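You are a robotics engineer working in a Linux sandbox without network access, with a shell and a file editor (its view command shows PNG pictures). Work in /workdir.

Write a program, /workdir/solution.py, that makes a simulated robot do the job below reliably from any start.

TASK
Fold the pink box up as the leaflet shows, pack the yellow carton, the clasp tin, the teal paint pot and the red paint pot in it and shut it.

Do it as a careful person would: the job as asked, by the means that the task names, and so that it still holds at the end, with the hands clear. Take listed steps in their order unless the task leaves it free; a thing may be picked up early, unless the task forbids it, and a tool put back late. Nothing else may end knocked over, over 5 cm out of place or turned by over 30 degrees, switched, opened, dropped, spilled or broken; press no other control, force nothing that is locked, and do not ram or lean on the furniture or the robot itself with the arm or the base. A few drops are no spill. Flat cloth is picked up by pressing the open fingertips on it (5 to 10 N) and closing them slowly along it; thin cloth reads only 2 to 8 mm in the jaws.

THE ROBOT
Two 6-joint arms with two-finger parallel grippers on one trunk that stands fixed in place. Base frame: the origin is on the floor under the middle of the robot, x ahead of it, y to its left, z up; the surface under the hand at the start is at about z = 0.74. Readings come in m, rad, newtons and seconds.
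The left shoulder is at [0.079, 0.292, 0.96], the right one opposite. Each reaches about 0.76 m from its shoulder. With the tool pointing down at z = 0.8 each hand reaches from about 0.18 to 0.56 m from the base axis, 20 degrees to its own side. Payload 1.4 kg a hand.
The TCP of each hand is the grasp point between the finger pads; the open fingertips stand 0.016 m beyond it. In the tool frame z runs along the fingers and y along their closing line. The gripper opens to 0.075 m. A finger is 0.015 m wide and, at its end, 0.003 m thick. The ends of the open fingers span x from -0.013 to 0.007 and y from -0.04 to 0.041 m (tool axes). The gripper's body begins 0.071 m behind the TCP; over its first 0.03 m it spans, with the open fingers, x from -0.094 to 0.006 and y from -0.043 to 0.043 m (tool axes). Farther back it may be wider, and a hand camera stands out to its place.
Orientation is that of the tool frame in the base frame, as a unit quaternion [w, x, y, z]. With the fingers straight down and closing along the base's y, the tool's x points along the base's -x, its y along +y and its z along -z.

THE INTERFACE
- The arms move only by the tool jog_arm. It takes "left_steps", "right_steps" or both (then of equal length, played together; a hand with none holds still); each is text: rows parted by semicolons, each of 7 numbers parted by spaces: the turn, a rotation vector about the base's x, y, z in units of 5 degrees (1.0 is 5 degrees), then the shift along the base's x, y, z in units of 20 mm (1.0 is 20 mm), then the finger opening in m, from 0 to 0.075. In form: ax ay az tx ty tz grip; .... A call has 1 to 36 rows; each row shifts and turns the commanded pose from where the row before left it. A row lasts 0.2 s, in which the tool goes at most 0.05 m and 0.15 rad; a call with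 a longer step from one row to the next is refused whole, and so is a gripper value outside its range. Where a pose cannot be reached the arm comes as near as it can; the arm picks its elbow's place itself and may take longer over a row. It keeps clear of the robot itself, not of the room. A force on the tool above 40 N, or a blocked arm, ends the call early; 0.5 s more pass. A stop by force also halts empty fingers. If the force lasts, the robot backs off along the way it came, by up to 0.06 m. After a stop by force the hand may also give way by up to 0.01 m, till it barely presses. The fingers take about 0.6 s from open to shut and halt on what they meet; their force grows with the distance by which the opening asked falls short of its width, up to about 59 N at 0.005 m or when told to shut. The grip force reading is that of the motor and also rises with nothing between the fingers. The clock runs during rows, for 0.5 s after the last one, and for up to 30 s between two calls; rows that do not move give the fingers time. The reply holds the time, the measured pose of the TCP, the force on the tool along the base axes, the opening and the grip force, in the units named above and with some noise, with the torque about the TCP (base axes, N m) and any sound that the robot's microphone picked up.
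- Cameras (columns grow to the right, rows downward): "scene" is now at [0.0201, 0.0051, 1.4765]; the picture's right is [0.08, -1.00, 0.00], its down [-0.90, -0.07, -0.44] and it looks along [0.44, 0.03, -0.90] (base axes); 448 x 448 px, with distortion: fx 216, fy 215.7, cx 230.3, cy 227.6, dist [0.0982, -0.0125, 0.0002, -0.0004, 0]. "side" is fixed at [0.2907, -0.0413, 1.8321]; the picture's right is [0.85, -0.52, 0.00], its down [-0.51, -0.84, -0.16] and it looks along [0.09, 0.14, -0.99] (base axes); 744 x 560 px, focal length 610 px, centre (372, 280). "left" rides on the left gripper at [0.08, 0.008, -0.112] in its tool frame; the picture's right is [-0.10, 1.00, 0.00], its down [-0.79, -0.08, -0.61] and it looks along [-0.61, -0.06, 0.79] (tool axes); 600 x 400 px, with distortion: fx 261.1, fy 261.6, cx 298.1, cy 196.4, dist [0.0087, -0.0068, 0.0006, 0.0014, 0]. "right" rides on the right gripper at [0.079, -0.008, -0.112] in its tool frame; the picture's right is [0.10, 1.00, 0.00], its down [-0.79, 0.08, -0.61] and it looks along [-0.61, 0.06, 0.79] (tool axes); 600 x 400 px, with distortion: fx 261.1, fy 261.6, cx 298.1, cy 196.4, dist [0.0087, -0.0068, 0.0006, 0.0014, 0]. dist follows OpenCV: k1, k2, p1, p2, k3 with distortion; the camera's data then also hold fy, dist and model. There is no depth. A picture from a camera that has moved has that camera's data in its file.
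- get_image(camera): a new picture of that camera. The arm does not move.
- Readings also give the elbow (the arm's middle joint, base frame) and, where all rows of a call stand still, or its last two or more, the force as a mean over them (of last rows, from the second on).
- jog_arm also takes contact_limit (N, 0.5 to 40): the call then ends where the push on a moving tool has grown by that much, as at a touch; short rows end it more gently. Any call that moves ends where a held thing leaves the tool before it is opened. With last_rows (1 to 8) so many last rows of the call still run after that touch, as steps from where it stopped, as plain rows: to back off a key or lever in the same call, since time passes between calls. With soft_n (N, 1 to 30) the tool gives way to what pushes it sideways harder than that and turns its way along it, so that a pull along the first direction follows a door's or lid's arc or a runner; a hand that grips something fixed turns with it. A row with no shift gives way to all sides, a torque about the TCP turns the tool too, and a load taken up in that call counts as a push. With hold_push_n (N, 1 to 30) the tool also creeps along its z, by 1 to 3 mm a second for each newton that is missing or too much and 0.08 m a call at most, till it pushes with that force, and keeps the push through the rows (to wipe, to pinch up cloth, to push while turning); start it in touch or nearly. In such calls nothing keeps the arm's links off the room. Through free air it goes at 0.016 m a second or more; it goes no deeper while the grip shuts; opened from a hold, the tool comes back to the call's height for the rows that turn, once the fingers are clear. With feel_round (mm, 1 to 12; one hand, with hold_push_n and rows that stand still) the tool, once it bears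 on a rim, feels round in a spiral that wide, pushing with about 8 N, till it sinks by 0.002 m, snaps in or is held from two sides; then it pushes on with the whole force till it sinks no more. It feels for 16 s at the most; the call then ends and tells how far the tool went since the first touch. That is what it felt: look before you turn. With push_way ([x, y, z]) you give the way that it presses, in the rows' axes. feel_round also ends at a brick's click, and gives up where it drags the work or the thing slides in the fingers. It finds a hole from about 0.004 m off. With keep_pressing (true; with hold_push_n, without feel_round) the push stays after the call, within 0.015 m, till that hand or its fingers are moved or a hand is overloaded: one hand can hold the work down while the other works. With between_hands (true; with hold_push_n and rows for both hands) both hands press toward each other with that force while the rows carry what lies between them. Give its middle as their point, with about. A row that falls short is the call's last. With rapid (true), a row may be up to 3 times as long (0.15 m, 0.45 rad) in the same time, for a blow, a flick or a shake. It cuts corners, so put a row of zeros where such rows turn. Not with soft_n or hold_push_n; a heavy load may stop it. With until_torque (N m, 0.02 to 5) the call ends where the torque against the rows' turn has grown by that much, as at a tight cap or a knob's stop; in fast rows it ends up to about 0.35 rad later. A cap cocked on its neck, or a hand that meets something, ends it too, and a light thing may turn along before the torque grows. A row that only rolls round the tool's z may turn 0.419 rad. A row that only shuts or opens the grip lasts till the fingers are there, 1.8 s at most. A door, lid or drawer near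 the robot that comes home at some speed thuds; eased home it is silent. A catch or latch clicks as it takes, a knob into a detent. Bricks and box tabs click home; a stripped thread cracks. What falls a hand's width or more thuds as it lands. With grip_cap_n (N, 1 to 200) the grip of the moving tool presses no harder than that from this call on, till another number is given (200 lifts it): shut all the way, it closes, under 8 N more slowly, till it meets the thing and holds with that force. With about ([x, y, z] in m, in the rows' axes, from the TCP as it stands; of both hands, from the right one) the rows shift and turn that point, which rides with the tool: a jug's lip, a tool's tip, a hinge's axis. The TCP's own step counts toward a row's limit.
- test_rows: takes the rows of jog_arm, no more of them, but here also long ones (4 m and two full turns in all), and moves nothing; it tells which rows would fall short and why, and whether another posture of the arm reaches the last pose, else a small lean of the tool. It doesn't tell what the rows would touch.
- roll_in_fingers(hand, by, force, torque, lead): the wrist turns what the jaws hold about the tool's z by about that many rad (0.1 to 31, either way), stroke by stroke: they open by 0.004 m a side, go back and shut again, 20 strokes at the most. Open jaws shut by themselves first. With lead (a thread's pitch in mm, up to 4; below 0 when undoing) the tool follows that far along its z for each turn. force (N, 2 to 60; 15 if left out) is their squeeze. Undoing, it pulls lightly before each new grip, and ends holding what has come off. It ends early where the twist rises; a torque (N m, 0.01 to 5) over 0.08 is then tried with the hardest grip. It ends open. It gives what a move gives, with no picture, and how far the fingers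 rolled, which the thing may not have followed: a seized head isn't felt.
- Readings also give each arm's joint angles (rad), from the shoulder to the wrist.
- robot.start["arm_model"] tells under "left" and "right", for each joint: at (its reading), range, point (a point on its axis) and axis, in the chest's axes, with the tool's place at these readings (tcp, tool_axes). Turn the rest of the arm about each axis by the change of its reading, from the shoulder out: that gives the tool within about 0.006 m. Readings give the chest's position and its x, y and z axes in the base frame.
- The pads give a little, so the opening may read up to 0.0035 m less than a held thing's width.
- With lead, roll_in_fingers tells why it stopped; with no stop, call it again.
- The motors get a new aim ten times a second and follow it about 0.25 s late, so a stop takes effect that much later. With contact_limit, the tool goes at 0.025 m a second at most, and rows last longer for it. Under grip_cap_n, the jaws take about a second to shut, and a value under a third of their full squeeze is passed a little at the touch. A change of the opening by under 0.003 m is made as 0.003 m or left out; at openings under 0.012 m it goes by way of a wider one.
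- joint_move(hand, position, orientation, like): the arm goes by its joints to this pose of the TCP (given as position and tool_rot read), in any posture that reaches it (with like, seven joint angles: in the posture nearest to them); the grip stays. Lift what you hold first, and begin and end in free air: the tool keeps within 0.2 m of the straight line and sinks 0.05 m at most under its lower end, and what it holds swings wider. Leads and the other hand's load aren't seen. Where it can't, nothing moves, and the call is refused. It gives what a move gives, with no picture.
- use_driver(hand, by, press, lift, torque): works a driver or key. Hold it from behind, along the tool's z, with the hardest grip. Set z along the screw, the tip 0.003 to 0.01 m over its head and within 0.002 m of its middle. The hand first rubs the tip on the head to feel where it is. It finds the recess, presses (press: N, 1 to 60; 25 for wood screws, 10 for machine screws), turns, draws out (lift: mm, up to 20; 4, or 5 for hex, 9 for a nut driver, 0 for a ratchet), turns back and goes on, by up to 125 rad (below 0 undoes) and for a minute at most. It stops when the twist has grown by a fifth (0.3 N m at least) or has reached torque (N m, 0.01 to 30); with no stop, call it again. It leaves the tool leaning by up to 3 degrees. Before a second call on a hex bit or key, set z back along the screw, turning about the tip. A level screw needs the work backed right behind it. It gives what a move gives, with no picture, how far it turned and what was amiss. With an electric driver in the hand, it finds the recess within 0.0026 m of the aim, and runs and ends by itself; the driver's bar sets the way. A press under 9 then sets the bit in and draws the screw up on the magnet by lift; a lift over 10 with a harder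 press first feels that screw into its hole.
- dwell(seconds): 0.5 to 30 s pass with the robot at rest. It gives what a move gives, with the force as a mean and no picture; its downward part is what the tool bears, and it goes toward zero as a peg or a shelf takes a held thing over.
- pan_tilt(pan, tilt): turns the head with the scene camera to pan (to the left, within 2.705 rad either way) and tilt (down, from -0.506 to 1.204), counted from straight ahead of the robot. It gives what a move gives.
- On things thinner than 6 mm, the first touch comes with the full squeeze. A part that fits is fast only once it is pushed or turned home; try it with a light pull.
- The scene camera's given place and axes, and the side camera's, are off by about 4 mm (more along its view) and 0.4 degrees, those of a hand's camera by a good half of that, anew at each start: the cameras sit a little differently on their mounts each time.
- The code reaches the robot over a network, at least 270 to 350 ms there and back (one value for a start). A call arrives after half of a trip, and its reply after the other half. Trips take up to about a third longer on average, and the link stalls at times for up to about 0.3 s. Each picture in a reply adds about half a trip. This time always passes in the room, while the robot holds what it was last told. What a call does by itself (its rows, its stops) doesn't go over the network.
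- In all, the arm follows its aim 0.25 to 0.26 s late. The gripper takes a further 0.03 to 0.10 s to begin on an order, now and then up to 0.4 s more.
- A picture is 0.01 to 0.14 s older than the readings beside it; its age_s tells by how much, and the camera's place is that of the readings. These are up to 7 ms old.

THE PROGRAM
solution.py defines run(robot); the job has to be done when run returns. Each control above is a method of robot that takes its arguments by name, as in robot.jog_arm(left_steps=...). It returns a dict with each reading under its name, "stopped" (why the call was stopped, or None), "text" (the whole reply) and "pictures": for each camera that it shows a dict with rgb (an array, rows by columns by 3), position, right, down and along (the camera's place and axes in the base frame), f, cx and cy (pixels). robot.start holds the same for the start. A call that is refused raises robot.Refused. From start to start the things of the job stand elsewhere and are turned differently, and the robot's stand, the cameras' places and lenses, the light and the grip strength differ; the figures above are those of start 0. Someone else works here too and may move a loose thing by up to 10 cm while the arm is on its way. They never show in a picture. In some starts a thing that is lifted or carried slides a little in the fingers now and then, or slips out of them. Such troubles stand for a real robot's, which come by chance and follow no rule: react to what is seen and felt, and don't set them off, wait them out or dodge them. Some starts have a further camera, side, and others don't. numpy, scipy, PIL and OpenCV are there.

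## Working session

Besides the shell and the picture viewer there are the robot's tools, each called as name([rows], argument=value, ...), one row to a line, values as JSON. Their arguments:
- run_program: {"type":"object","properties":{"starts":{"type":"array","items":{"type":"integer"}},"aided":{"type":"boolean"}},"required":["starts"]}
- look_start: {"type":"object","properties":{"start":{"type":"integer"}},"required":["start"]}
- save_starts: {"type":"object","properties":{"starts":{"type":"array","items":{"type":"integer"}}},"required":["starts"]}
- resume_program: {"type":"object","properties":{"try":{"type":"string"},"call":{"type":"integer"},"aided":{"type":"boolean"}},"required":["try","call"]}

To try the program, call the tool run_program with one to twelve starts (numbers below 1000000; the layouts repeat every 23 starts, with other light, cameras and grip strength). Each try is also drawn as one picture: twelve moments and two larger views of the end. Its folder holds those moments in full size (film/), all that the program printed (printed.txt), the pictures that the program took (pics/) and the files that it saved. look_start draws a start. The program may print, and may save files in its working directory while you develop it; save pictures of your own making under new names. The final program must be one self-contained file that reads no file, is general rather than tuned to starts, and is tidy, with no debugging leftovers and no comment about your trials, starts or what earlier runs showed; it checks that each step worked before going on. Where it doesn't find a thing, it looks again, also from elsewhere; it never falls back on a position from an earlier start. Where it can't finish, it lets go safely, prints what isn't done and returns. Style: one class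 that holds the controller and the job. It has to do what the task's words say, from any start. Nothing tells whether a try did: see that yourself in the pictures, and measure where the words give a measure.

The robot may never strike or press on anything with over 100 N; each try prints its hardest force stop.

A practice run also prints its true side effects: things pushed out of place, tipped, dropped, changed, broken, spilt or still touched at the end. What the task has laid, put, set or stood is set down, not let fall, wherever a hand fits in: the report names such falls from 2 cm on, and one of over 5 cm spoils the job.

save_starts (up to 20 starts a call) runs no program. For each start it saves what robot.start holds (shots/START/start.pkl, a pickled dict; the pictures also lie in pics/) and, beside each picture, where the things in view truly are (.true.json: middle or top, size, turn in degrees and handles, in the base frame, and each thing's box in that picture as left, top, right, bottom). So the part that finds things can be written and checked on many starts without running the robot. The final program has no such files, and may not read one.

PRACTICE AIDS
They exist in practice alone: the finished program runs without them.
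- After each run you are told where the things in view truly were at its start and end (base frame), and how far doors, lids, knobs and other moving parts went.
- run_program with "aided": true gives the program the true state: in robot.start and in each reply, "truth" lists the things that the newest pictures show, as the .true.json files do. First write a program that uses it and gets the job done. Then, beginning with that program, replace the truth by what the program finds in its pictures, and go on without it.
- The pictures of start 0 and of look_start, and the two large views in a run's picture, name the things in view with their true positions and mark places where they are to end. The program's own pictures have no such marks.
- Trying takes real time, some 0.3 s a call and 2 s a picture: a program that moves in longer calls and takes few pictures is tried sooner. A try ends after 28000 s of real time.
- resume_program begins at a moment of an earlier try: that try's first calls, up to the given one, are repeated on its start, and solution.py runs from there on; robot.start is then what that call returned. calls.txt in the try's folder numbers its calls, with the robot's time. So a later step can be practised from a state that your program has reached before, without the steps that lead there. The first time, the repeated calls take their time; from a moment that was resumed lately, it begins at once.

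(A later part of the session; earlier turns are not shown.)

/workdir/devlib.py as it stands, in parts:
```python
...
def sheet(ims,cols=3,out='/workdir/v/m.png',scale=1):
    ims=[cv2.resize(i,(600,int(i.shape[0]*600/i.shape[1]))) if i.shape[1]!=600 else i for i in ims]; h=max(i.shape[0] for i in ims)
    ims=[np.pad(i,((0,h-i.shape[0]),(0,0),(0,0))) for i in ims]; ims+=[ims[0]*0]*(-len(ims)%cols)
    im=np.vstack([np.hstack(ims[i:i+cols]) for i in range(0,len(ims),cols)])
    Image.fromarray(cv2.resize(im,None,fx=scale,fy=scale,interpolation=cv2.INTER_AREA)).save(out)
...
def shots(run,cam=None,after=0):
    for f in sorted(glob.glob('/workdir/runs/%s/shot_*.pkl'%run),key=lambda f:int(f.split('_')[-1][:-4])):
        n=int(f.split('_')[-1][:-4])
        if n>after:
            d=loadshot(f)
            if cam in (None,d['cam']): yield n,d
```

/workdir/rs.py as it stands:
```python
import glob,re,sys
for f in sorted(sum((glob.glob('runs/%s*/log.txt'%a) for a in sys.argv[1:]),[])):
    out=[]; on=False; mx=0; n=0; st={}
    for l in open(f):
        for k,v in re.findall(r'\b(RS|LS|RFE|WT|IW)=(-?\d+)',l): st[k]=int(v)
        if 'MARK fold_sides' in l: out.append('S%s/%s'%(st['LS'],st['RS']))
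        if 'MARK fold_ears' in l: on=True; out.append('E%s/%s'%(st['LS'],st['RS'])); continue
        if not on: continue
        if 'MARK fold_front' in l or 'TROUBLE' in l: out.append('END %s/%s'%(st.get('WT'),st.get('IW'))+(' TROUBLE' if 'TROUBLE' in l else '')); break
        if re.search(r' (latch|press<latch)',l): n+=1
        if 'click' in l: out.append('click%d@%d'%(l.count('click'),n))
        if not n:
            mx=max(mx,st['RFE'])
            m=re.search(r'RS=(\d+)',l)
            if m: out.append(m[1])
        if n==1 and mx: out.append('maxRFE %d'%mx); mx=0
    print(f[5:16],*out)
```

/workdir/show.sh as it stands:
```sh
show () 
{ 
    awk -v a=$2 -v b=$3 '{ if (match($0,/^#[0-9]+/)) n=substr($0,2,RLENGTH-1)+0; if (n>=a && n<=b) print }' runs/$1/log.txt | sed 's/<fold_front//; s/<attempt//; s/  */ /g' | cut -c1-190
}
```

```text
truly, at the start (base frame, m): pink box middle [0.336, -0.003, 0.741], turned -89.0 degrees; yellow carton middle [0.476, -0.227, 0.753], turned 140.0 degrees; pink box inside top [0.338, -0.003, 0.743], turned -89.0 degrees; clasp tin middle [0.259, -0.213, 0.751], turned -5.0 degrees; teal paint pot middle [0.408, 0.18, 0.756], turned -179.0 degrees; red paint pot middle [0.369, 0.237, 0.756], turned -120.0 degrees; pink box right side middle [0.338, -0.112, 0.741], turned to 0.0 degrees (shut 90.0, open 0.0); pink box right front ear middle [0.241, -0.113, 0.741], turned to -0.0 degrees (shut 90.0, open 0.0); pink box right back ear middle [0.432, -0.11, 0.741], turned to 0.0 degrees (shut 90.0, open 0.0); pink box front wall middle [0.242, -0.004, 0.741], turned to -0.0 degrees (shut 90.0, open 0.0); pink box wall top middle [0.216, -0.005, 0.741], turned to -0.0 degrees (shut 90.0, open 0.0); pink box back wall middle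 [0.431, -0.001, 0.741], turned to -0.0 degrees (shut 90.0, open 0.0); pink box left side middle [0.335, 0.106, 0.741], turned to 0.0 degrees (shut 90.0, open 0.0); pink box inner wall middle [0.191, -0.005, 0.741], turned to 0.0 degrees (shut 90.0, open 0.0); pink box left front ear middle [0.238, 0.105, 0.741], turned to -0.0 degrees (shut 90.0, open 0.0); pink box left back ear middle [0.428, 0.108, 0.741], turned to 0.0 degrees (shut 90.0, open 0.0)
truly, at the end (base frame, m): pink box middle [0.402, 0.03, 0.741], turned -179.0 degrees; yellow carton middle [0.375, 0.011, 0.756], turned -179.0 degrees; pink box inside top [0.402, 0.029, 0.743], turned -179.0 degrees; clasp tin middle [0.448, 0.011, 0.754], turned -79.0 degrees; teal paint pot middle [0.434, 0.059, 0.759], turned 106.0 degrees; red paint pot middle [0.37, 0.059, 0.759], turned 167.0 degrees; green clay dish middle [0.24, 0.376, 0.751], turned -90.0 degrees; stepped side panel middle [0.45, 0.382, 0.854], turned -90.0 degrees; price tag middle [0.325, 0.42, 0.765], turned -90.0 degrees; card holder middle [0.325, 0.42, 0.747], turned -90.0 degrees; pink box right front ear middle [0.343, 0.098, 0.764], turned to 89.6 degrees (shut 90.0, open 0.0); stepped side panel middle [0.45, 0.458, 0.854], turned -90.0 degrees; pink box wall top middle [0.401, 0.099, 0.787], turned to 81.3 degrees (shut 90.0, open 0.0); pink clay dish middle [0.24, 0.464, 0.751], turned -90.0 degrees; pink box front wall middle [0.401, 0.102, 0.764], turned to 89.4 degrees (shut 90.0, open 0.0); pink box inner wall middle [0.401, 0.095, 0.765], turned to 97.7 degrees (shut 90.0, open 0.0)
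truly, parts that move: pink box right side turns from 90 (shut) to 0 (open) degrees: 0 at the start, 0 to 146.4 on the way, 89.5 at the end; pink box right front ear turns from 90 (shut) to 0 (open) degrees: -0 at the start, -27.9 to 147.5 on the way, 89.6 at the end; pink box right back ear turns from 90 (shut) to 0 (open) degrees: 0 at the start, -27.9 to 164.1 on the way, 89.5 at the end; pink box front wall turns from 90 (shut) to 0 (open) degrees: -0 at the start, -0 to 90.7 on the way, 89.4 at the end; pink box wall top turns from 90 (shut) to 0 (open) degrees: -0 at the start, -0 to 98.3 on the way, 81.3 at the end; pink box back wall turns from 90 (shut) to 0 (open) degrees: -0 at the start, -0 to 90.6 on the way, 89.7 at the end; pink box left side turns from 90 (shut) to 0 (open) degrees: 0 at the start, 0 to 146.2 on the way, 89.9 at the end; pink box inner wall turns from 90 (shut) to 0 (open) degrees: 0 at the start, 0 to 109.1 on the way, 97.7 at the end
survey#45 clear_the_way#88 lay_blank#99 fold_sides#159 fold_ears#211 fold_front#259 fold_wings#334 fold_flap#363 pack_all#445 close#472 t891

start 109: the program ran to its end; ended at 997 s after 542 calls; force stops 6, the hardest at 52 N; side effects: none; picture: runs/083_start109/film.png
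truly, at the start (base frame, m): pink box middle [0.431, -0.088, 0.741], turned -88.0 degrees; yellow carton middle [0.358, -0.269, 0.753], turned 17.0 degrees; pink box inside top [0.433, -0.088, 0.743], turned -88.0 degrees; clasp tin middle [0.63, -0.296, 0.751], turned -49.0 degrees; teal paint pot middle [0.507, 0.136, 0.756], turned -34.0 degrees; red paint pot middle [0.482, 0.205, 0.756], turned 104.0 degrees; pink box right front ear middle [0.339, -0.201, 0.741], turned to -0.0 degrees (shut 90.0, open 0.0); pink box right side middle [0.435, -0.197, 0.741], turned to 0.0 degrees (shut 90.0, open 0.0); pink box front wall middle [0.337, -0.092, 0.741], turned to -0.0 degrees (shut 90.0, open 0.0); pink box wall top middle [0.311, -0.093, 0.741], turned to -0.0 degrees (shut 90.0, open 0.0); pink box inner wall middle [0.285, -0.094, 0.741], turned to 0.0 degrees (shut 90.0, open 0.0); pink box left front ear middle [0.33, 0.017, 0.741], turned to -0.0 degrees (shut 90.0, open 0.0); pink box right back ear middle [0.529, -0.193, 0.741], turned to 0.0 degrees (shut 90.0, open 0.0); pink box back wall middle [0.525, -0.084, 0.741], turned to -0.0 degrees (shut 90.0, open 0.0); pink box left side middle [0.426, 0.021, 0.741], turned to 0.0 degrees (shut 90.0, open 0.0); pink box right lid wing middle [0.621, -0.179, 0.741], turned to 0.0 degrees (shut 90.0, open 0.0)
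truly, at the end (base frame, m): pink box middle [0.401, 0.032, 0.741], turned -180.0 degrees; yellow carton middle [0.383, 0.013, 0.756], turned 0.0 degrees; pink box inside top [0.401, 0.031, 0.743], turned -180.0 degrees; clasp tin middle [0.451, 0.01, 0.754], turned -48.0 degrees; teal paint pot middle [0.433, 0.064, 0.759], turned -104.0 degrees; red paint pot middle [0.369, 0.063, 0.759], turned 29.0 degrees; green clay dish middle [0.34, 0.326, 0.751], turned -90.0 degrees; pink clay dish middle [0.34, 0.414, 0.751], turned -90.0 degrees; price tag middle [0.425, 0.37, 0.765], turned -90.0 degrees; pink box wall top middle [0.401, 0.101, 0.787], turned to 80.1 degrees (shut 90.0, open 0.0); card holder middle [0.425, 0.37, 0.747], turned -90.0 degrees; pink box front wall middle [0.401, 0.104, 0.764], turned to 89.4 degrees (shut 90.0, open 0.0); pink box inner wall middle [0.401, 0.097, 0.766], turned to 98.9 degrees (shut 90.0, open 0.0); pink box lid flap middle [0.401, 0.093, 0.763], turned to 86.0 degrees (shut 90.0, open 0.0); stepped side panel middle [0.55, 0.332, 0.854], turned -90.0 degrees; pink box right side middle [0.315, 0.032, 0.764], turned to 89.4 degrees (shut 90.0, open 0.0)
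truly, parts that move: pink box right front ear turns from 90 (shut) to 0 (open) degrees: -0 at the start, -7.4 to 149.3 on the way, 89.6 at the end; pink box right side turns from 90 (shut) to 0 (open) degrees: 0 at the start, 0 to 139.1 on the way, 89.4 at the end; pink box front wall turns from 90 (shut) to 0 (open) degrees: -0 at the start, -0 to 90.9 on the way, 89.4 at the end; pink box wall top turns from 90 (shut) to 0 (open) degrees: -0 at the start, -0 to 96.5 on the way, 80.1 at the end; pink box inner wall turns from 90 (shut) to 0 (open) degrees: 0 at the start, 0 to 122.7 on the way, 98.9 at the end; pink box left front ear turns from 90 (shut) to 0 (open) degrees: -0 at the start, -26.9 to 148.1 on the way, 89.6 at the end; pink box right back ear turns from 90 (shut) to 0 (open) degrees: 0 at the start, -7.4 to 166.7 on the way, 89.4 at the end; pink box back wall turns from 90 (shut) to 0 (open) degrees: -0 at the start, -0 to 90.5 on the way, 88.3 at the end
Trouble: the tabs of the inner wall did not snap in
survey#44 clear_the_way#84 lay_blank#94 fold_sides#142 fold_ears#194 fold_front#313 fold_wings#384 fold_flap#416 pack_all#506 close#534 t996

start 110: the program ran to its end; ended at 906 s after 482 calls; force stops 0; side effects: none; picture: runs/083_start110/film.png
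truly, at the start (base frame, m): pink box middle [0.414, -0.018, 0.741], turned -88.0 degrees; yellow carton middle [0.413, -0.213, 0.753], turned -147.0 degrees; pink box inside top [0.415, -0.018, 0.743], turned -88.0 degrees; clasp tin middle [0.691, -0.198, 0.751], turned -95.0 degrees; teal paint pot middle [0.573, 0.161, 0.756], turned 174.0 degrees; red paint pot middle [0.39, 0.242, 0.756], turned -135.0 degrees; pink box left front ear middle [0.314, 0.088, 0.741], turned to -0.0 degrees (shut 90.0, open 0.0); pink box left side middle [0.411, 0.091, 0.741], turned to 0.0 degrees (shut 90.0, open 0.0); pink box front wall middle [0.319, -0.021, 0.741], turned to -0.0 degrees (shut 90.0, open 0.0); pink box right front ear middle [0.32, -0.13, 0.741], turned to -0.0 degrees (shut 90.0, open 0.0); pink box wall top middle [0.294, -0.022, 0.741], turned to -0.0 degrees (shut 90.0, open 0.0); pink box inner wall middle [0.268, -0.023, 0.741], turned to -0.0 degrees (shut 90.0, open 0.0); pink box right side middle [0.417, -0.127, 0.741], turned to 0.0 degrees (shut 90.0, open 0.0); pink box left back ear middle [0.504, 0.093, 0.741], turned to 0.0 degrees (shut 90.0, open 0.0); pink box back wall middle [0.508, -0.016, 0.741], turned to -0.0 degrees (shut 90.0, open 0.0); pink box right back ear middle [0.511, -0.124, 0.741], turned to 0.0 degrees (shut 90.0, open 0.0)
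truly, at the end (base frame, m): pink box middle [0.399, 0.067, 0.741], turned -179.0 degrees; yellow carton middle [0.377, 0.05, 0.756], turned -179.0 degrees; pink box inside top [0.4, 0.066, 0.743], turned -179.0 degrees; clasp tin middle [0.445, 0.048, 0.754], turned -138.0 degrees; teal paint pot middle [0.431, 0.099, 0.759], turned 100.0 degrees; red paint pot middle [0.369, 0.099, 0.759], turned 151.0 degrees; pink box wall top middle [0.399, 0.136, 0.787], turned to 81.1 degrees (shut 90.0, open 0.0); green clay dish middle [0.34, 0.426, 0.751], turned -90.0 degrees; pink box front wall middle [0.399, 0.139, 0.764], turned to 89.4 degrees (shut 90.0, open 0.0); pink box inner wall middle [0.399, 0.132, 0.765], turned to 97.8 degrees (shut 90.0, open 0.0); pink box lid flap middle [0.399, 0.128, 0.762], turned to 87.2 degrees (shut 90.0, open 0.0); pink box right side middle [0.313, 0.066, 0.764], turned to 89.5 degrees (shut 90.0, open 0.0); pink box right lid wing middle [0.32, 0.063, 0.766], turned to 99.7 degrees (shut 90.0, open 0.0); pink box lid middle [0.4, 0.062, 0.783], turned to 92.9 degrees (shut 90.0, open 0.0); pink box left front ear middle [0.457, 0.136, 0.764], turned to 89.6 degrees (shut 90.0, open 0.0); price tag middle [0.425, 0.47, 0.765], turned -90.0 degrees
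truly, parts that move: pink box left front ear turns from 90 (shut) to 0 (open) degrees: -0 at the start, -21.7 to 149.9 on the way, 89.6 at the end; pink box left side turns from 90 (shut) to 0 (open) degrees: 0 at the start, 0 to 144.1 on the way, 89.6 at the end; pink box front wall turns from 90 (shut) to 0 (open) degrees: -0 at the start, -0 to 90.7 on the way, 89.4 at the end; pink box right front ear turns from 90 (shut) to 0 (open) degrees: -0 at the start, -43.5 to 149.5 on the way, 89.6 at the end; pink box wall top turns from 90 (shut) to 0 (open) degrees: -0 at the start, -0 to 98.1 on the way, 81.1 at the end; pink box inner wall turns from 90 (shut) to 0 (open) degrees: -0 at the start, -0 to 110.8 on the way, 97.8 at the end; pink box right side turns from 90 (shut) to 0 (open) degrees: 0 at the start, 0 to 150.7 on the way, 89.5 at the end; pink box left back ear turns from 90 (shut) to 0 (open) degrees: 0 at the start, -21.7 to 163.8 on the way, 89.5 at the end
survey#44 clear_the_way#77 lay_blank#86 fold_sides#139 fold_ears#191 fold_front#241 fold_wings#308 fold_flap#339 pack_all#447 close#474 t906

start 111: the program ran to its end; ended at 844 s after 447 calls; force stops 0; side effects: none; picture: runs/083_start111/film.png
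truly, at the start (base frame, m): pink box middle [0.346, 0.019, 0.741], turned -67.0 degrees; yellow carton middle [0.33, -0.341, 0.753], turned 138.0 degrees; pink box inside top [0.348, 0.02, 0.743], turned -67.0 degrees; clasp tin middle [0.259, -0.2, 0.751], turned -175.0 degrees; teal paint pot middle [0.304, 0.242, 0.756], turned 37.0 degrees; red paint pot middle [0.416, 0.271, 0.756], turned 64.0 degrees; pink box left side middle [0.304, 0.12, 0.741], turned to 0.0 degrees (shut 90.0, open 0.0); pink box right front ear middle [0.299, -0.119, 0.741], turned to -0.0 degrees (shut 90.0, open 0.0); pink box left back ear middle [0.391, 0.156, 0.741], turned to 0.0 degrees (shut 90.0, open 0.0); pink box right side middle [0.388, -0.081, 0.741], turned to 0.0 degrees (shut 90.0, open 0.0); pink box left front ear middle [0.215, 0.083, 0.741], turned to -0.0 degrees (shut 90.0, open 0.0); pink box back wall middle [0.433, 0.056, 0.741], turned to -0.0 degrees (shut 90.0, open 0.0); pink box front wall middle [0.259, -0.017, 0.741], turned to -0.0 degrees (shut 90.0, open 0.0); pink box wall top middle [0.235, -0.027, 0.741], turned to -0.0 degrees (shut 90.0, open 0.0); pink box right back ear middle [0.475, -0.045, 0.741], turned to 0.0 degrees (shut 90.0, open 0.0); pink box inner wall middle [0.212, -0.037, 0.741], turned to 0.0 degrees (shut 90.0, open 0.0)
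truly, at the end (base frame, m): pink box middle [0.403, 0.032, 0.741], turned 179.0 degrees; yellow carton middle [0.376, 0.012, 0.756], turned 179.0 degrees; pink box inside top [0.403, 0.03, 0.743], turned 179.0 degrees; clasp tin middle [0.446, 0.014, 0.754], turned 96.0 degrees; teal paint pot middle [0.438, 0.06, 0.759], turned -8.0 degrees; red paint pot middle [0.373, 0.062, 0.759], turned -27.0 degrees; green clay dish middle [0.24, 0.376, 0.751], turned -90.0 degrees; stepped side panel middle [0.45, 0.382, 0.854], turned -90.0 degrees; price tag middle [0.325, 0.42, 0.765], turned -90.0 degrees; card holder middle [0.325, 0.42, 0.747], turned -90.0 degrees; stepped side panel middle [0.45, 0.458, 0.854], turned -90.0 degrees; pink clay dish middle [0.24, 0.464, 0.751], turned -90.0 degrees; pink box wall top middle [0.404, 0.1, 0.787], turned to 81.3 degrees (shut 90.0, open 0.0); pink box front wall middle [0.404, 0.104, 0.764], turned to 89.4 degrees (shut 90.0, open 0.0); pink box inner wall middle [0.403, 0.097, 0.765], turned to 97.7 degrees (shut 90.0, open 0.0); pink box lid flap middle [0.403, 0.092, 0.765], turned to 86.4 degrees (shut 90.0, open 0.0)
truly, parts that move: pink box left side turns from 90 (shut) to 0 (open) degrees: 0 at the start, 0 to 144.9 on the way, 89.7 at the end; pink box right front ear turns from 90 (shut) to 0 (open) degrees: -0 at the start, -31.2 to 155.5 on the way, 89.6 at the end; pink box left back ear turns from 90 (shut) to 0 (open) degrees: 0 at the start, -23.8 to 165.7 on the way, 89.4 at the end; pink box right side turns from 90 (shut) to 0 (open) degrees: 0 at the start, -0.1 to 147.7 on the way, 89.3 at the end; pink box left front ear turns from 90 (shut) to 0 (open) degrees: -0 at the start, -23.8 to 149.9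 on the way, 89.6 at the end; pink box back wall turns from 90 (shut) to 0 (open) degrees: -0 at the start, -0 to 90.5 on the way, 87.9 at the end; pink box front wall turns from 90 (shut) to 0 (open) degrees: -0 at the start, -0 to 90.7 on the way, 89.4 at the end; pink box wall top turns from 90 (shut) to 0 (open) degrees: -0 at the start, -0 to 98.4 on the way, 81.3 at the end
survey#45 clear_the_way#61 lay_blank#81 fold_sides#136 fold_ears#185 fold_front#231 fold_wings#298 fold_flap#330 pack_all#413 close#439 t844

start 123: the program ran to its end; ended at 878 s after 449 calls; force stops 0; side effects: none; picture: runs/083_start123/film.png
truly, at the start (base frame, m): pink box middle [0.367, -0.072, 0.741], turned -124.0 degrees; yellow carton middle [0.317, -0.326, 0.753], turned 88.0 degrees; pink box inside top [0.368, -0.073, 0.743], turned -124.0 degrees; clasp tin middle [0.401, -0.284, 0.751], turned -143.0 degrees; teal paint pot middle [0.264, 0.167, 0.756], turned 110.0 degrees; red paint pot middle [0.439, 0.219, 0.756], turned -175.0 degrees; pink box inner wall middle [0.246, 0.01, 0.741], turned to 0.0 degrees (shut 90.0, open 0.0); pink box wall top middle [0.267, -0.005, 0.741], turned to -0.0 degrees (shut 90.0, open 0.0); pink box front wall middle [0.289, -0.019, 0.741], turned to -0.0 degrees (shut 90.0, open 0.0); pink box left front ear middle [0.348, 0.072, 0.741], turned to -0.0 degrees (shut 90.0, open 0.0); pink box right back ear middle [0.383, -0.215, 0.741], turned to 0.0 degrees (shut 90.0, open 0.0); pink box right side middle [0.305, -0.163, 0.741], turned to 0.0 degrees (shut 90.0, open 0.0); pink box right front ear middle [0.225, -0.108, 0.741], turned to -0.0 degrees (shut 90.0, open 0.0); pink box left side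 middle [0.428, 0.018, 0.741], turned to 0.0 degrees (shut 90.0, open 0.0); pink box back wall middle [0.445, -0.125, 0.741], turned to -0.0 degrees (shut 90.0, open 0.0); pink box right lid wing middle [0.465, -0.259, 0.741], turned to 0.0 degrees (shut 90.0, open 0.0)
truly, at the end (base frame, m): pink box middle [0.404, 0.035, 0.741], turned -179.0 degrees; yellow carton middle [0.378, 0.017, 0.756], turned -179.0 degrees; pink box inside top [0.404, 0.033, 0.743], turned -179.0 degrees; clasp tin middle [0.445, 0.016, 0.754], turned -143.0 degrees; teal paint pot middle [0.433, 0.07, 0.759], turned 96.0 degrees; red paint pot middle [0.372, 0.065, 0.759], turned 111.0 degrees; green clay dish middle [0.24, 0.326, 0.751], turned -90.0 degrees; stepped side panel middle [0.45, 0.332, 0.854], turned -90.0 degrees; price tag middle [0.325, 0.37, 0.765], turned -90.0 degrees; card holder middle [0.325, 0.37, 0.747], turned -90.0 degrees; pink clay dish middle [0.24, 0.414, 0.751], turned -90.0 degrees; stepped side panel middle [0.45, 0.408, 0.854], turned -90.0 degrees; pink box right front ear middle [0.344, 0.102, 0.764], turned to 89.6 degrees (shut 90.0, open 0.0); pink box wall top middle [0.402, 0.103, 0.787], turned to 81.0 degrees (shut 90.0, open 0.0); pink box front wall middle [0.402, 0.107, 0.764], turned to 89.4 degrees (shut 90.0, open 0.0); pink box inner wall middle [0.402, 0.1, 0.765], turned to 98.0 degrees (shut 90.0, open 0.0)
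truly, parts that move: pink box inner wall turns from 90 (shut) to 0 (open) degrees: 0 at the start, 0 to 109.7 on the way, 98 at the end; pink box wall top turns from 90 (shut) to 0 (open) degrees: -0 at the start, -0 to 98 on the way, 81 at the end; pink box front wall turns from 90 (shut) to 0 (open) degrees: -0 at the start, -0 to 90.8 on the way, 89.4 at the end; pink box left front ear turns from 90 (shut) to 0 (open) degrees: -0 at the start, -21.5 to 151.4 on the way, 89.6 at the end; pink box right back ear turns from 90 (shut) to 0 (open) degrees: 0 at the start, -49.7 to 166.8 on the way, 89.5 at the end; pink box right side turns from 90 (shut) to 0 (open) degrees: 0 at the start, 0 to 152.2 on the way, 89.3 at the end; pink box right front ear turns from 90 (shut) to 0 (open) degrees: -0 at the start, -49.8 to 149.5 on the way, 89.6 at the end; pink box left side turns from 90 (shut) to 0 (open) degrees: 0 at the start, -0.1 to 144.2 on the way, 89.9 at the end
survey#44 clear_the_way#58 lay_blank#75 fold_sides#132 fold_ears#185 fold_front#230 fold_wings#303 fold_flap#335 pack_all#411 close#441 t878

start 124: the program ran to its end; ended at 928 s after 500 calls; force stops 0; side effects: none; picture: runs/083_start124/film.png
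truly, at the start (base frame, m): pink box middle [0.443, -0.021, 0.741], turned -63.0 degrees; yellow carton middle [0.352, -0.284, 0.753], turned 135.0 degrees; pink box inside top [0.444, -0.021, 0.743], turned -63.0 degrees; clasp tin middle [0.562, -0.253, 0.751], turned 146.0 degrees; teal paint pot middle [0.478, 0.301, 0.756], turned -1.0 degrees; red paint pot middle [0.339, 0.13, 0.756], turned 87.0 degrees; pink box inner wall middle [0.313, -0.088, 0.741], turned to 0.0 degrees (shut 90.0, open 0.0); pink box wall top middle [0.336, -0.076, 0.741], turned to -0.0 degrees (shut 90.0, open 0.0); pink box front wall middle [0.359, -0.064, 0.741], turned to -0.0 degrees (shut 90.0, open 0.0); pink box right front ear middle [0.406, -0.163, 0.741], turned to -0.0 degrees (shut 90.0, open 0.0); pink box left front ear middle [0.307, 0.031, 0.741], turned to -0.0 degrees (shut 90.0, open 0.0); pink box left side middle [0.393, 0.076, 0.741], turned to 0.0 degrees (shut 90.0, open 0.0); pink box right side middle [0.492, -0.119, 0.741], turned to 0.0 degrees (shut 90.0, open 0.0); pink box left back ear middle [0.476, 0.118, 0.741], turned to 0.0 degrees (shut 90.0, open 0.0); pink box back wall middle [0.526, 0.022, 0.741], turned to -0.0 degrees (shut 90.0, open 0.0); pink box right back ear middle [0.576, -0.076, 0.741], turned to 0.0 degrees (shut 90.0, open 0.0)
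truly, at the end (base frame, m): pink box middle [0.403, 0.037, 0.741], turned -179.0 degrees; yellow carton middle [0.378, 0.02, 0.756], turned -179.0 degrees; pink box inside top [0.403, 0.035, 0.743], turned -179.0 degrees; clasp tin middle [0.45, 0.015, 0.754], turned 150.0 degrees; teal paint pot middle [0.435, 0.071, 0.759], turned -90.0 degrees; red paint pot middle [0.37, 0.071, 0.759], turned 72.0 degrees; green clay dish middle [0.34, 0.376, 0.751], turned -90.0 degrees; pink box wall top middle [0.402, 0.105, 0.787], turned to 80.2 degrees (shut 90.0, open 0.0); pink clay dish middle [0.34, 0.464, 0.751], turned -90.0 degrees; price tag middle [0.425, 0.42, 0.765], turned -90.0 degrees; pink box front wall middle [0.402, 0.109, 0.764], turned to 89.4 degrees (shut 90.0, open 0.0); pink box inner wall middle [0.402, 0.102, 0.766], turned to 98.8 degrees (shut 90.0, open 0.0); pink box lid flap middle [0.402, 0.097, 0.764], turned to 85.3 degrees (shut 90.0, open 0.0); card holder middle [0.425, 0.42, 0.747], turned -90.0 degrees; pink box right side middle [0.316, 0.036, 0.764], turned to 89.5 degrees (shut 90.0, open 0.0); pink box right lid wing middle [0.324, 0.031, 0.768], turned to 99.9 degrees (shut 90.0, open 0.0)
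truly, parts that move: pink box inner wall turns from 90 (shut) to 0 (open) degrees: 0 at the start, 0 to 110.7 on the way, 98.8 at the end; pink box wall top turns from 90 (shut) to 0 (open) degrees: -0 at the start, -0 to 81.8 on the way, 80.2 at the end; pink box front wall turns from 90 (shut) to 0 (open) degrees: -0 at the start, -0 to 90.7 on the way, 89.4 at the end; pink box right front ear turns from 90 (shut) to 0 (open) degrees: -0 at the start, -36.8 to 149.1 on the way, 89.6 at the end; pink box left front ear turns from 90 (shut) to 0 (open) degrees: -0 at the start, -16.4 to 149.9 on the way, 89.6 at the end; pink box left side turns from 90 (shut) to 0 (open) degrees: 0 at the start, 0 to 142.5 on the way, 89.8 at the end; pink box right side turns from 90 (shut) to 0 (open) degrees: 0 at the start, 0 to 149 on the way, 89.5 at the end; pink box left back ear turns from 90 (shut) to 0 (open) degrees: 0 at the start, -16.4 to 165.8 on the way, 89.4 at the end
survey#46 clear_the_way#90 lay_blank#109 fold_sides#164 fold_ears#216 fold_front#269 fold_wings#343 fold_flap#377 pack_all#464 close#492 t928
```

```bash
cd /workdir; . ./show.sh; python rs.py 083 | sed 's/ E[0-9].*maxRFE/ /'; echo; grep -n "note\|>>\|TROUBLE\|MARK" runs/083_start102/log.txt | sed -n '/MARK fold_flap/,$p' | cut -c1-260 | head -30; show 083_start102 400 412
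```

```text
083_start10 S73/81  98 click2@3 END 81/98
083_start10 S80/76  109 click2@3 END 82/97
083_start10
083_start10 S78/82  98 click2@3 END 81/98
083_start10 S82/82  98 click2@3 END 81/98
083_start10 S81/71  118 END 56/40 TROUBLE
083_start11 S80/84  98 click2@3 END 81/98
083_start11 S81/82  98 click2@3 END 81/98
083_start12 S81/85  98 click2@3 END 81/98
083_start12 S75/83  98 click2@6 END 80/99
083_start98 S81/82  98 click2@3 END 81/98
083_start99 S80/82  98 click2@3 END 81/98

336:== MARK fold_flap call 355 t657 LS=90 RS=89 LBE=87 RBE=85 WT=81 BW=14 LW=98 RW=99 FL=52 | 396 104 1 y180 t0
345:   note seen yellow carton [ 559.  -259.5    0. ] 0.54 15.04 T [ 555. -257.    0.]
348:   note seen yellow carton [ 559.  -258.5    0. ] 0.8 1.0 T [ 555. -257.    0.]
365:   note seen clasp tin [ 330.5 -247.     0. ] 0.73 10.31 T [ 328. -243.   -7.]
368:   note seen clasp tin [ 330.  -246.5    0. ] 0.72 0.71 T [ 328. -243.   -7.]
381:   note seen teal paint pot [209.5 247.5   0. ] 0.57 6.02 T [207. 249.  67.]
382:   >> #403 left hand out of reach, approached as far as the arm can: row 4 (row 4: the arm would meet the robot's body; short by 0.003 m and 0.122 rad)
384:   TROUBLE #403 Stuck('an arm was stopped on its way') ['attempt', 'pack_all', 'pack', 'put_aside', 'take', 'travel']
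398:   note seen teal paint pot [210.  247.5   0. ] 0.58 5.59 T [207. 249.  67.]
400:   note seen teal paint pot [284. 323.   0.] 0.24 105.72 T [207. 249.  67.]
407:   note seen teal paint pot [209.5 248.5   0. ] 0.58 6.18 T [207. 249.  67.]
408:   >> #431 left hand out of reach, approached as far as the arm can: row 4 (row 4: the arm would meet the robot's body; short by 0.003 m and 0.122 rad)
410:   TROUBLE #431 Stuck('an arm was stopped on its way') ['attempt', 'pack_all', 'pack', 'put_aside', 'take', 'travel']
424:   note seen teal paint pot [209.5 247.5   0. ] 0.58 6.02 T [207. 249.  67.]
425:   >> #448 left hand out of reach, approached as far as the arm can: row 4 (row 4: the arm would meet the robot's body; short by 0.003 m and 0.105 rad)
427:   TROUBLE #448 Stuck('an arm was stopped on its way') ['attempt', 'pack_all', 'pack', 'put_aside', 'take', 'travel']
430:   >> #451 left hand out of reach, approached as far as the arm can: row 1 (row 1: the arm would meet the robot's body; short by 0.033 m and 0.0 rad)
435:   >> #455 left hand out of reach, approached as far as the arm can: row 1 (row 1: the arm would meet the robot's body; short by 0.011 m and 0.0 rad)
#400 t740 travel<park<take r tip [145.6 381.5 266.7] err [-2.9 -1.9 1.8] F [-2 -1 1] w59 | 396 104 1 y180 t0
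#401 t742 travel<take<put_aside l tip [ 189.6 -143.1 72.4] err [ 0.6 -1. 0.4] F [ 0 -1 2] w56 | 396 104 1 y180 t0
 note seen teal paint pot [209.5 247.5 0. ] 0.57 6.02 T [207. 249. 67.]
 >> #403 left hand out of reach, approached as far as the arm can: row 4 (row 4: the arm would meet the robot's body; short by 0.003 m and 0.122 rad)
#403 t744 travel<take<put_aside STOP l tip [ 195.9 -144.7 69. ] err [-0.8 -0.9 1.7] F [ 3 -1 0] w56 | 396 104 1 y180 t0
 TROUBLE #403 Stuck('an arm was stopped on its way') ['attempt', 'pack_all', 'pack', 'put_aside', 'take', 'travel']
#404 t745 release<withdraw l tip [ 195.8 -144.7 69. ] err [-0.1 -0. 0. ] F [ 2 -2 0] w56 | 396 104 1 y180 t0
#405 t746 release<withdraw l tip [ 196.3 -145.2 69.2] err [ 0.3 -0.5 0.2] F [1 0 0] w75 | 396 104 1 y180 t0
#406 t748 release<withdraw l tip [ 197.8 -144.5 140.3] err [1.8 0.2 1.3] F [ 0 -2 -2] w75 | 396 104 1 y180 t0
#407 t749 release<withdraw r tip [145.8 381. 266.5] err [-0. -0.4 0. ] F [ 1 0 -1] w59 | 396 104 1 y180 t0
#408 t750 release<withdraw r tip [146.1 380.8 266. ] err [ 0.2 -0.7 -0.5] F [ 1 0 -1] w74 | 396 104 1 y180 t0
#409 t751 release<withdraw r tip [140.7 381.3 335.6] err [-4.8 -0.1 -1. ] F [ 0 1 -2] w74 | 396 104 1 y180 t0
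#410 t753 travel<park<withdraw l tip [ 148.4 -177.8 265. ] err [ 1.9 -1.1 0. ] F [-1 1 -2] w75 | 396 104 1 y180 t0
#411 t754 travel<park<withdraw r tip [151.3 385.2 264.2] err [ 2.8 1.9 -0.8] F [-2 0 3] w74 | 396 104 1 y180 t0
#412 t757 travel<swing_aside<overview l tip [ 189. -322.5 264.6] err [-0. -1.6 -0.3] F [ 0 -2 2] w75 r tip [197. 528. 264.3] err [ 4.7 0.7 -0.6] F [ 1 -1 -2] w74 | 396 104 1 y180 t0
```

```bash
cd /workdir && . ./show.sh; grep -n "note\|>>\|TROUBLE\|MARK\|LOOK" runs/083_start103/log.txt | sed -n '/MARK fold_flap/,$p' | cut -c1-220 | head -40; show 083_start103 385 402
```

```text
343:== MARK fold_flap call 363 t655 LS=90 RS=89 LBE=85 RBE=86 WT=82 BW=14 LW=99 RW=99 FL=53 | 405 29 1 y179 t0
348:   LOOK #370 share 0.78 [ 400.9   31.8 -180.6] err [  -4.1    2.8 -359.6] 
351:   note seen yellow carton [ 331. -406.    0.] 0.6 5.41 T [ 338. -402.  179.]
353:   note seen yellow carton [ 330.5 -405.5    0. ] 0.6 0.71 T [ 338. -402.  179.]
365:   LOOK #387 share 0.77 [ 401.9   30.9 -180.6] err [  -3.1    1.9 -359.6] 
368:   note seen clasp tin [ 546.5 -321.     0. ] 0.71 2.69 T [ 552. -319.  -83.]
371:   note seen clasp tin [ 546.  -321.5    0. ] 0.69 0.71 T [ 552. -319.  -83.]
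374:   >> #396 stopped in row 11 (right hand): the held thing left the tool; the commanded pose is now the measured one
382:   note head clasp tin [ 547.  -333.5    0. ] 0.32 T [ 512. -188. -110.]
385:   LOOK #407 share 0.78 [ 401.5   31.6 -180.5] err [  -3.5    2.6 -359.5] 
388:   note seen clasp tin [ 545.5 -353.5    0. ] 0.32 20.06 T [ 512. -188. -110.]
393:   note head clasp tin [347.  61.   0.] 0.31 T [ 512. -188. -110.]
396:   LOOK #419 share 0.77 [ 401.9   31.1 -180.7] err [  -3.1    2.1 -359.7] 
399:   note seen teal paint pot [251. 203.   0.] 0.77 2.55 T [258. 203.  -8.]
401:   note seen teal paint pot [251.  203.5   0. ] 0.77 0.5 T [258. 203.  -8.]
413:   LOOK #436 share 0.77 [ 401.3   31.9 -180.5] err [  -3.7    2.9 -359.5] 
416:   note seen red paint pot [439.5 230.5   0. ] 0.77 3.54 T [447. 230.  66.]
418:   note seen red paint pot [439. 231.   0.] 0.78 0.71 T [447. 230.  66.]
429:   LOOK #452 share 0.76 [ 401.5   32.1 -180.6] err [  -3.5    3.1 -359.6] 
430:== MARK pack_all call 453 t830 LS=90 RS=89 LFE=90 RFE=90 LBE=85 RBE=86 FW=89 WT=82 IW=97 BW=14 | 405 29 1 y179 t0
459:   LOOK #482 share 0.71 [ 406.2   37.9 -180.6] err [  -2.8    2.9 -359.6] BW 84/88 LID 94/94
460:   LOOK #482 share 0.71 [ 406.2   38.  -180.5] err [  -2.8    3.  -359.5] BW 84/88 LID 94/94
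461:   note showing {'yellow carton': np.float64(0.3387069265047709), 'clasp tin': np.float64(0.473702685399489), 'teal paint pot': np.float64(0.19156623247897986), 'red paint pot': np.float64(0.17225999814091306)}
462:== MARK close call 483 t888 RS=90 RBE=89 FW=89 WT=82 IW=97 BW=88 LID=94 LW=99 RW=99 FL=85 | 409 35 1 y179 t0
#385 t704 release<put<pack r tip [25.2 19.8 72. ] err [-0.8 -0.1 -6.6] F [-1 0 -2] w57 | 405 29 1 y179 t0
#386 t706 travel<glance<look r tip [ 29.9 -6.8 150.5] err [0.2 1.4 0.8] F [ 6 7 -3] w0 | 405 29 1 y179 t0
 LOOK #387 share 0.77 [ 401.9 30.9 -180.6] err [ -3.1 1.9 -359.6] 
#388 t710 travel<take<pack r tip [-150.8 350.4 67.4] err [0.7 0.9 1.4] F [0 0 2] w72 | 405 29 1 y179 t0
#389 t711 settle<take<pack r tip [-151.8 350. 65.4] err [-0.3 0.7 -0.7] F [-3 -1 1] w72 | 405 29 1 y179 t0
 note seen clasp tin [ 546.5 -321. 0. ] 0.71 2.69 T [ 552. -319. -83.]
#391 t713 travel<take<pack r tip [-148.7 351. 52.6] err [0.2 0.4 1.6] F [0 0 1] w72 | 405 29 1 y179 t0
#392 t714 settle<take<pack r tip [-148.4 351.1 51.3] err [0.5 0.6 0.2] F [0 0 1] w72 | 405 29 1 y179 t0
 note seen clasp tin [ 546. -321.5 0. ] 0.69 0.71 T [ 552. -319. -83.]
#394 t716 take<pack<pack_all r tip [-148.9 351.8 6. ] err [-0.4 0.8 -0.1] F [ 0 -1 2] w72 | 405 29 1 y179 t0
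#395 t718 take<pack<pack_all r tip [-148.9 351.3 5.3] err [-0.4 0.3 -0.8] F [0 0 1] w48 | 405 29 1 y179 t0
 >> #396 stopped in row 11 (right hand): the held thing left the tool; the commanded pose is now the measured one
#396 t721 bring<put<pack STOP r tip [-100.3 194.8 90.4] err [0. 0. 0.] F [ 1 1 -1] w37 | 405 29 1 y179 t0
#397 t722 release<put<pack r tip [-100.2 194.8 90.3] err [ 0.1 0. -0.1] F [1 0 0] w22 | 405 29 1 y179 t0
#398 t724 release<put<pack r tip [-99.9 194.6 90.2] err [ 0.4 -0.2 -0.2] F [1 0 0] w59 | 405 29 1 y179 t0
#399 t725 release<put<pack r tip [-100.5 195. 158.6] err [-0.3 0.3 -1.8] F [ 0 0 -3] w59 | 405 29 1 y179 t0
#400 t728 travel<park<overview r tip [142.8 310.5 263.7] err [-0.5 -1.9 -1.3] F [-2 -2 3] w59 | 405 29 1 y179 t0
#401 t730 travel<swing_aside<overview l tip [ 193.5 -392.4 267.1] err [ 0.1 -0.9 2.1] F [ 1 0 -2] w0 r tip [184.1 455.7 265.1] err [-0.9 -1. 0.1] F [-1 3 2] w59 | 405 29 1 y179 t0
```

```bash
cd /workdir && grep -H "bring.*STOP" runs/0[678]*/log.txt | sed 's/runs.//; s/.log.txt//; s/  */ /g' | cut -c1-120; ls runs/083_start103 | grep -v shot_; cat runs/083_start103/printed.txt | tail -3; python - <<'EOF'
from devlib import *
ims=[]
for n,d in shots('083_start103',after=396):
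    if n<420:
        print(n,d['cam']); im=d['pic']['rgb']
        if d['cam']=='scene': im=cv2.resize(im[110:330,100:430],(600,400),interpolation=cv2.INTER_CUBIC)
        ims.append(im)
sheet(ims[:4],2)
EOF
```

```text
060_start51:#427 t805 bring<put<pack STOP l tip [ -71. -157.1 53.6] err [0. 0. 0.] F [-2 0 -1] w15 | 408 106 1 y-180 t0
068_start80:#397 t732 bring<put<pack STOP r tip [ 60.4 369.9 51.3] err [0. 0. 0.] F [ 0 0 -1] w26 | 403 23 1 y180 t0
083_start103:#396 t721 bring<put<pack STOP r tip [-100.3 194.8 90.4] err [0. 0. 0.] F [ 1 1 -1] w37 | 405 29 1 y179 t0
calls.txt
film
film.png
log.txt
pics
printed.txt
solution.py
survey#47 clear_the_way#93 lay_blank#102 fold_sides#151 fold_ears#203 fold_front#251 fold_wings#330 fold_flap#363 pack_all#453 close#483 t900
403 scene
407 right
410 right
414 scene
419 right
```

View /workdir/v/m.png

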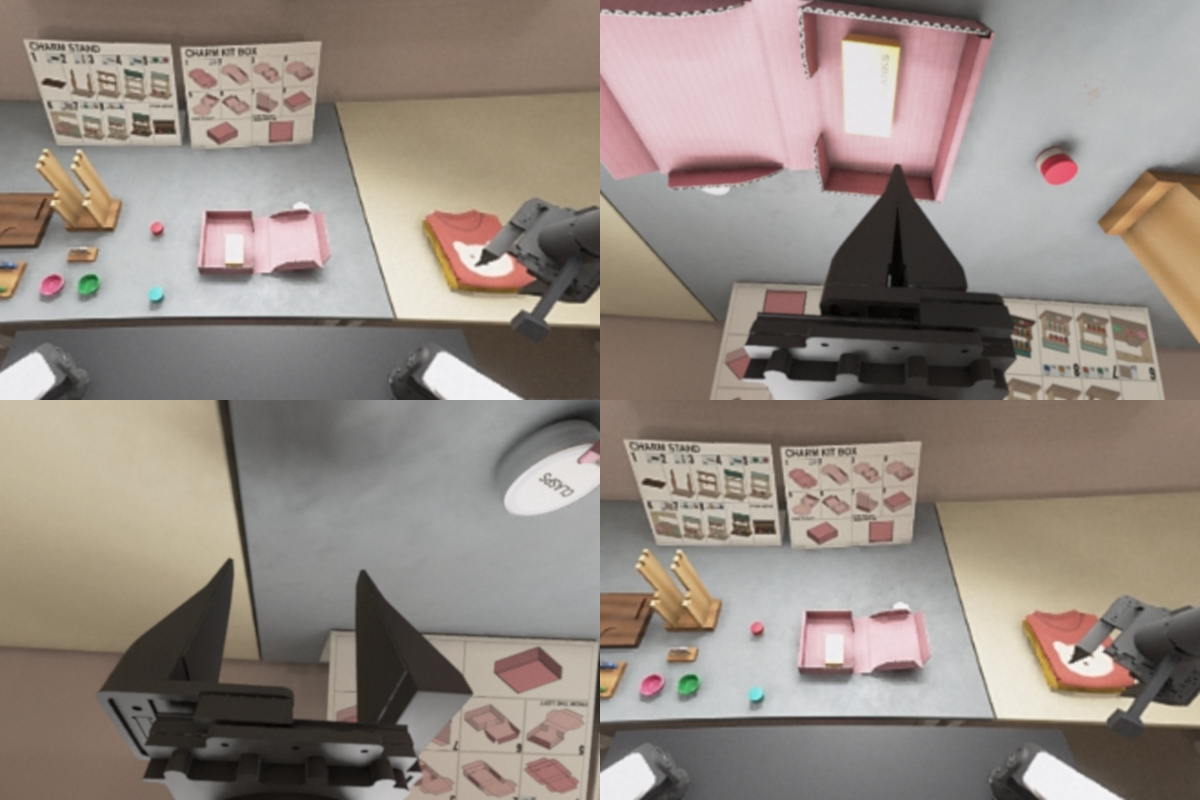

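```bash
cd /workdir && . ./show.sh; grep -n "note\|>>\|TROUBLE\|MARK\|LOOK" runs/083_start104/log.txt | cut -c1-200 | head -24; show 083_start104 58 80 | cut -c1-150
```

```text
24:== MARK survey call 44 t84  | 491 -89 1 y-29 t0
26:   note seen red paint pot [400.5 201.    0. ] 0.81 10.97 T [405. 197. -18.]
28:   note seen red paint pot [400.5 202.    0. ] 0.82 1.0 T [405. 197. -18.]
38:   note seen yellow carton [ 267.5 -169.5    1. ] 0.79 58.37 T [ 270. -173.    0.]
40:   note seen yellow carton [ 268. -169.    0.] 0.75 0.71 T [ 270. -173.    0.]
41:   >> #61 right hand out of reach, approached as far as the arm can: row 4 (row 4: the arm would meet the robot's body; short by 0.007 m and 0.0 rad)
52:   note seen yellow carton [ 268.5 -170.     0. ] 0.76 8.63 T [ 270. -173.    0.]
55:   note seen yellow carton [ 268.5 -169.5    1. ] 0.76 0.5 T [ 270. -173.    0.]
56:   >> #77 right hand out of reach, approached as far as the arm can: row 4 (row 4: the arm would meet the robot's body; short by 0.008 m and 0.0 rad)
67:   note seen yellow carton [ 269. -170.    0.] 0.76 8.14 T [ 270. -173.    0.]
70:   note seen yellow carton [ 268.5 -170.     1. ] 0.76 0.5 T [ 270. -173.    0.]
71:   >> #93 right hand out of reach, approached as far as the arm can: row 4 (row 4: the arm would meet the robot's body; short by 0.008 m and 0.0 rad)
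82:   note seen yellow carton [ 268.5 -170.     0. ] 0.76 8.63 T [ 270. -173.    0.]
85:   note seen yellow carton [ 268.5 -169.5    0. ] 0.76 0.5 T [ 270. -173.    0.]
86:   >> #109 right hand out of reach, approached as far as the arm can: row 4 (row 4: the arm would meet the robot's body; short by 0.008 m and 0.0 rad)
99:   note seen yellow carton [ 268.5 -169.5    0. ] 0.76 8.73 T [ 270. -173.    0.]
101:   note seen yellow carton [ 267.5 -169.     0. ] 0.75 1.12 T [ 270. -173.    0.]
102:   >> #126 right hand out of reach, approached as far as the arm can: row 4 (row 4: the arm would meet the robot's body; short by 0.008 m and 0.0 rad)
113:   note seen yellow carton [ 268.  -169.5    0. ] 0.75 9.22 T [ 270. -173.    0.]
116:   note seen yellow carton [ 268.5 -170.     0. ] 0.76 0.71 T [ 270. -173.    0.]
117:   >> #142 right hand out of reach, approached as far as the arm can: row 4 (row 4: the arm would meet the robot's body; short by 0.008 m and 0.0 rad)
128:   note seen yellow carton [ 268.5 -170.     0. ] 0.76 8.63 T [ 270. -173.    0.]
131:   note seen yellow carton [ 268. -169.    1.] 0.76 1.12 T [ 270. -173.    0.]
132:   >> #158 right hand out of reach, approached as far as the arm can: row 4 (row 4: the arm would meet the robot's body; short by 0.008 m and 0.0 rad)
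#59 t108 travel<take<put_aside r tip [-155.2 -183.1 51. ] err [-1.2 -0.1 -0.1] F [0 0 2] w70 | 491 -89 1 y-29 t0
 note seen yellow carton [ 268. -169. 0.] 0.75 0.71 T [ 270. -173. 0.]
 >> #61 right hand out of reach, approached as far as the arm can: row 4 (row 4: the arm would meet the robot's body; short by 0.007 m and 0.0 rad)
#61 t110 take<put_aside<clear_the_way STOP r tip [-154.5 -183.2 13.9] err [-0.8 -0.9 7.7] F [-1 0 3] w70 | 491 -89 1 y-29 t0
#62 t111 release<take<put_aside r tip [-154.5 -183.2 13.9] err [-0.9 -1. 7.7] F [-1 -1 2] w70 | 491 -89 1 y-29 t0
#63 t112 release<take<put_aside r tip [-154.5 -183.2 13.9] err [-0.9 -1. 7.7] F [ 0 -1 2] w70 | 491 -89 1 y-29 t0
#64 t113 release<take<put_aside r tip [-153.4 -183.4 84.8] err [ 0.2 -1. 8.6] F [-1 1 -3] w70 | 491 -89 1 y-29 t0
#65 t116 travel<park<overview r tip [-108.2 -286. 272.2] err [ 0.9 -1.5 7.2] F [ 1 0 -1] w70 | 491 -89 1 y-29 t0
#66 t117 travel<park<overview r tip [-110.5 -284.3 265.4] err [-1.2 0.3 0.4] F [4 0 3] w70 | 491 -89 1 y-29 t0
#67 t119 travel<swing_aside<overview l tip [-488.6 312.3 265.7] err [0.5 2.5 0.7] F [0 0 1] w43 r tip [ -78.1 -432.5 265.4] err [-1.3 -1.1 0.4] F [1 0
#70 t124 travel<park<overview l tip [-382.9 204.3 266.3] err [-1.4 -0.5 1.3] F [2 1 0] w43 r tip [-112.8 -285.7 264.6] err [-3.5 -1.1 -0.3] F [0 0 1] 
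#71 t134 travel<take<put_aside r tip [-147.8 -179.5 66.8] err [-3.1 0.6 0.6] F [-1 -3 2] w70 | 491 -89 1 y-29 t0
#72 t135 settle<take<put_aside r tip [-144.7 -179.7 66.3] err [-0. 0.4 0.1] F [-2 -2 0] w70 | 491 -89 1 y-29 t0
 note seen yellow carton [ 268.5 -170. 0. ] 0.76 8.63 T [ 270. -173. 0.]
#74 t137 travel<take<put_aside r tip [-154.6 -182.8 51.4] err [-1.8 0.2 0.3] F [0 0 2] w70 | 491 -89 1 y-29 t0
#75 t138 settle<take<put_aside r tip [-153.9 -183.2 50.7] err [-1. -0.2 -0.5] F [-1 0 2] w70 | 491 -89 1 y-29 t0
 note seen yellow carton [ 268.5 -169.5 1. ] 0.76 0.5 T [ 270. -173. 0.]
 >> #77 right hand out of reach, approached as far as the arm can: row 4 (row 4: the arm would meet the robot's body; short by 0.008 m and 0.0 rad)
#77 t140 take<put_aside<clear_the_way STOP r tip [-154.2 -181.6 14.1] err [-1.1 0.9 7.9] F [1 0 2] w70 | 491 -89 1 y-29 t0
#78 t142 release<take<put_aside r tip [-154.2 -181.7 14.1] err [-1.1 0.8 7.9] F [ 1 -1 1] w70 | 491 -89 1 y-29 t0
#79 t142 release<take<put_aside r tip [-153.8 -182.1 13.7] err [-0.7 0.4 7.5] F [-1 -1 1] w70 | 491 -89 1 y-29 t0
#80 t144 release<take<put_aside r tip [-152.8 -180.8 83.6] err [0.3 1.7 7.5] F [ 0 -1 -2] w70 | 491 -89 1 y-29 t0
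```

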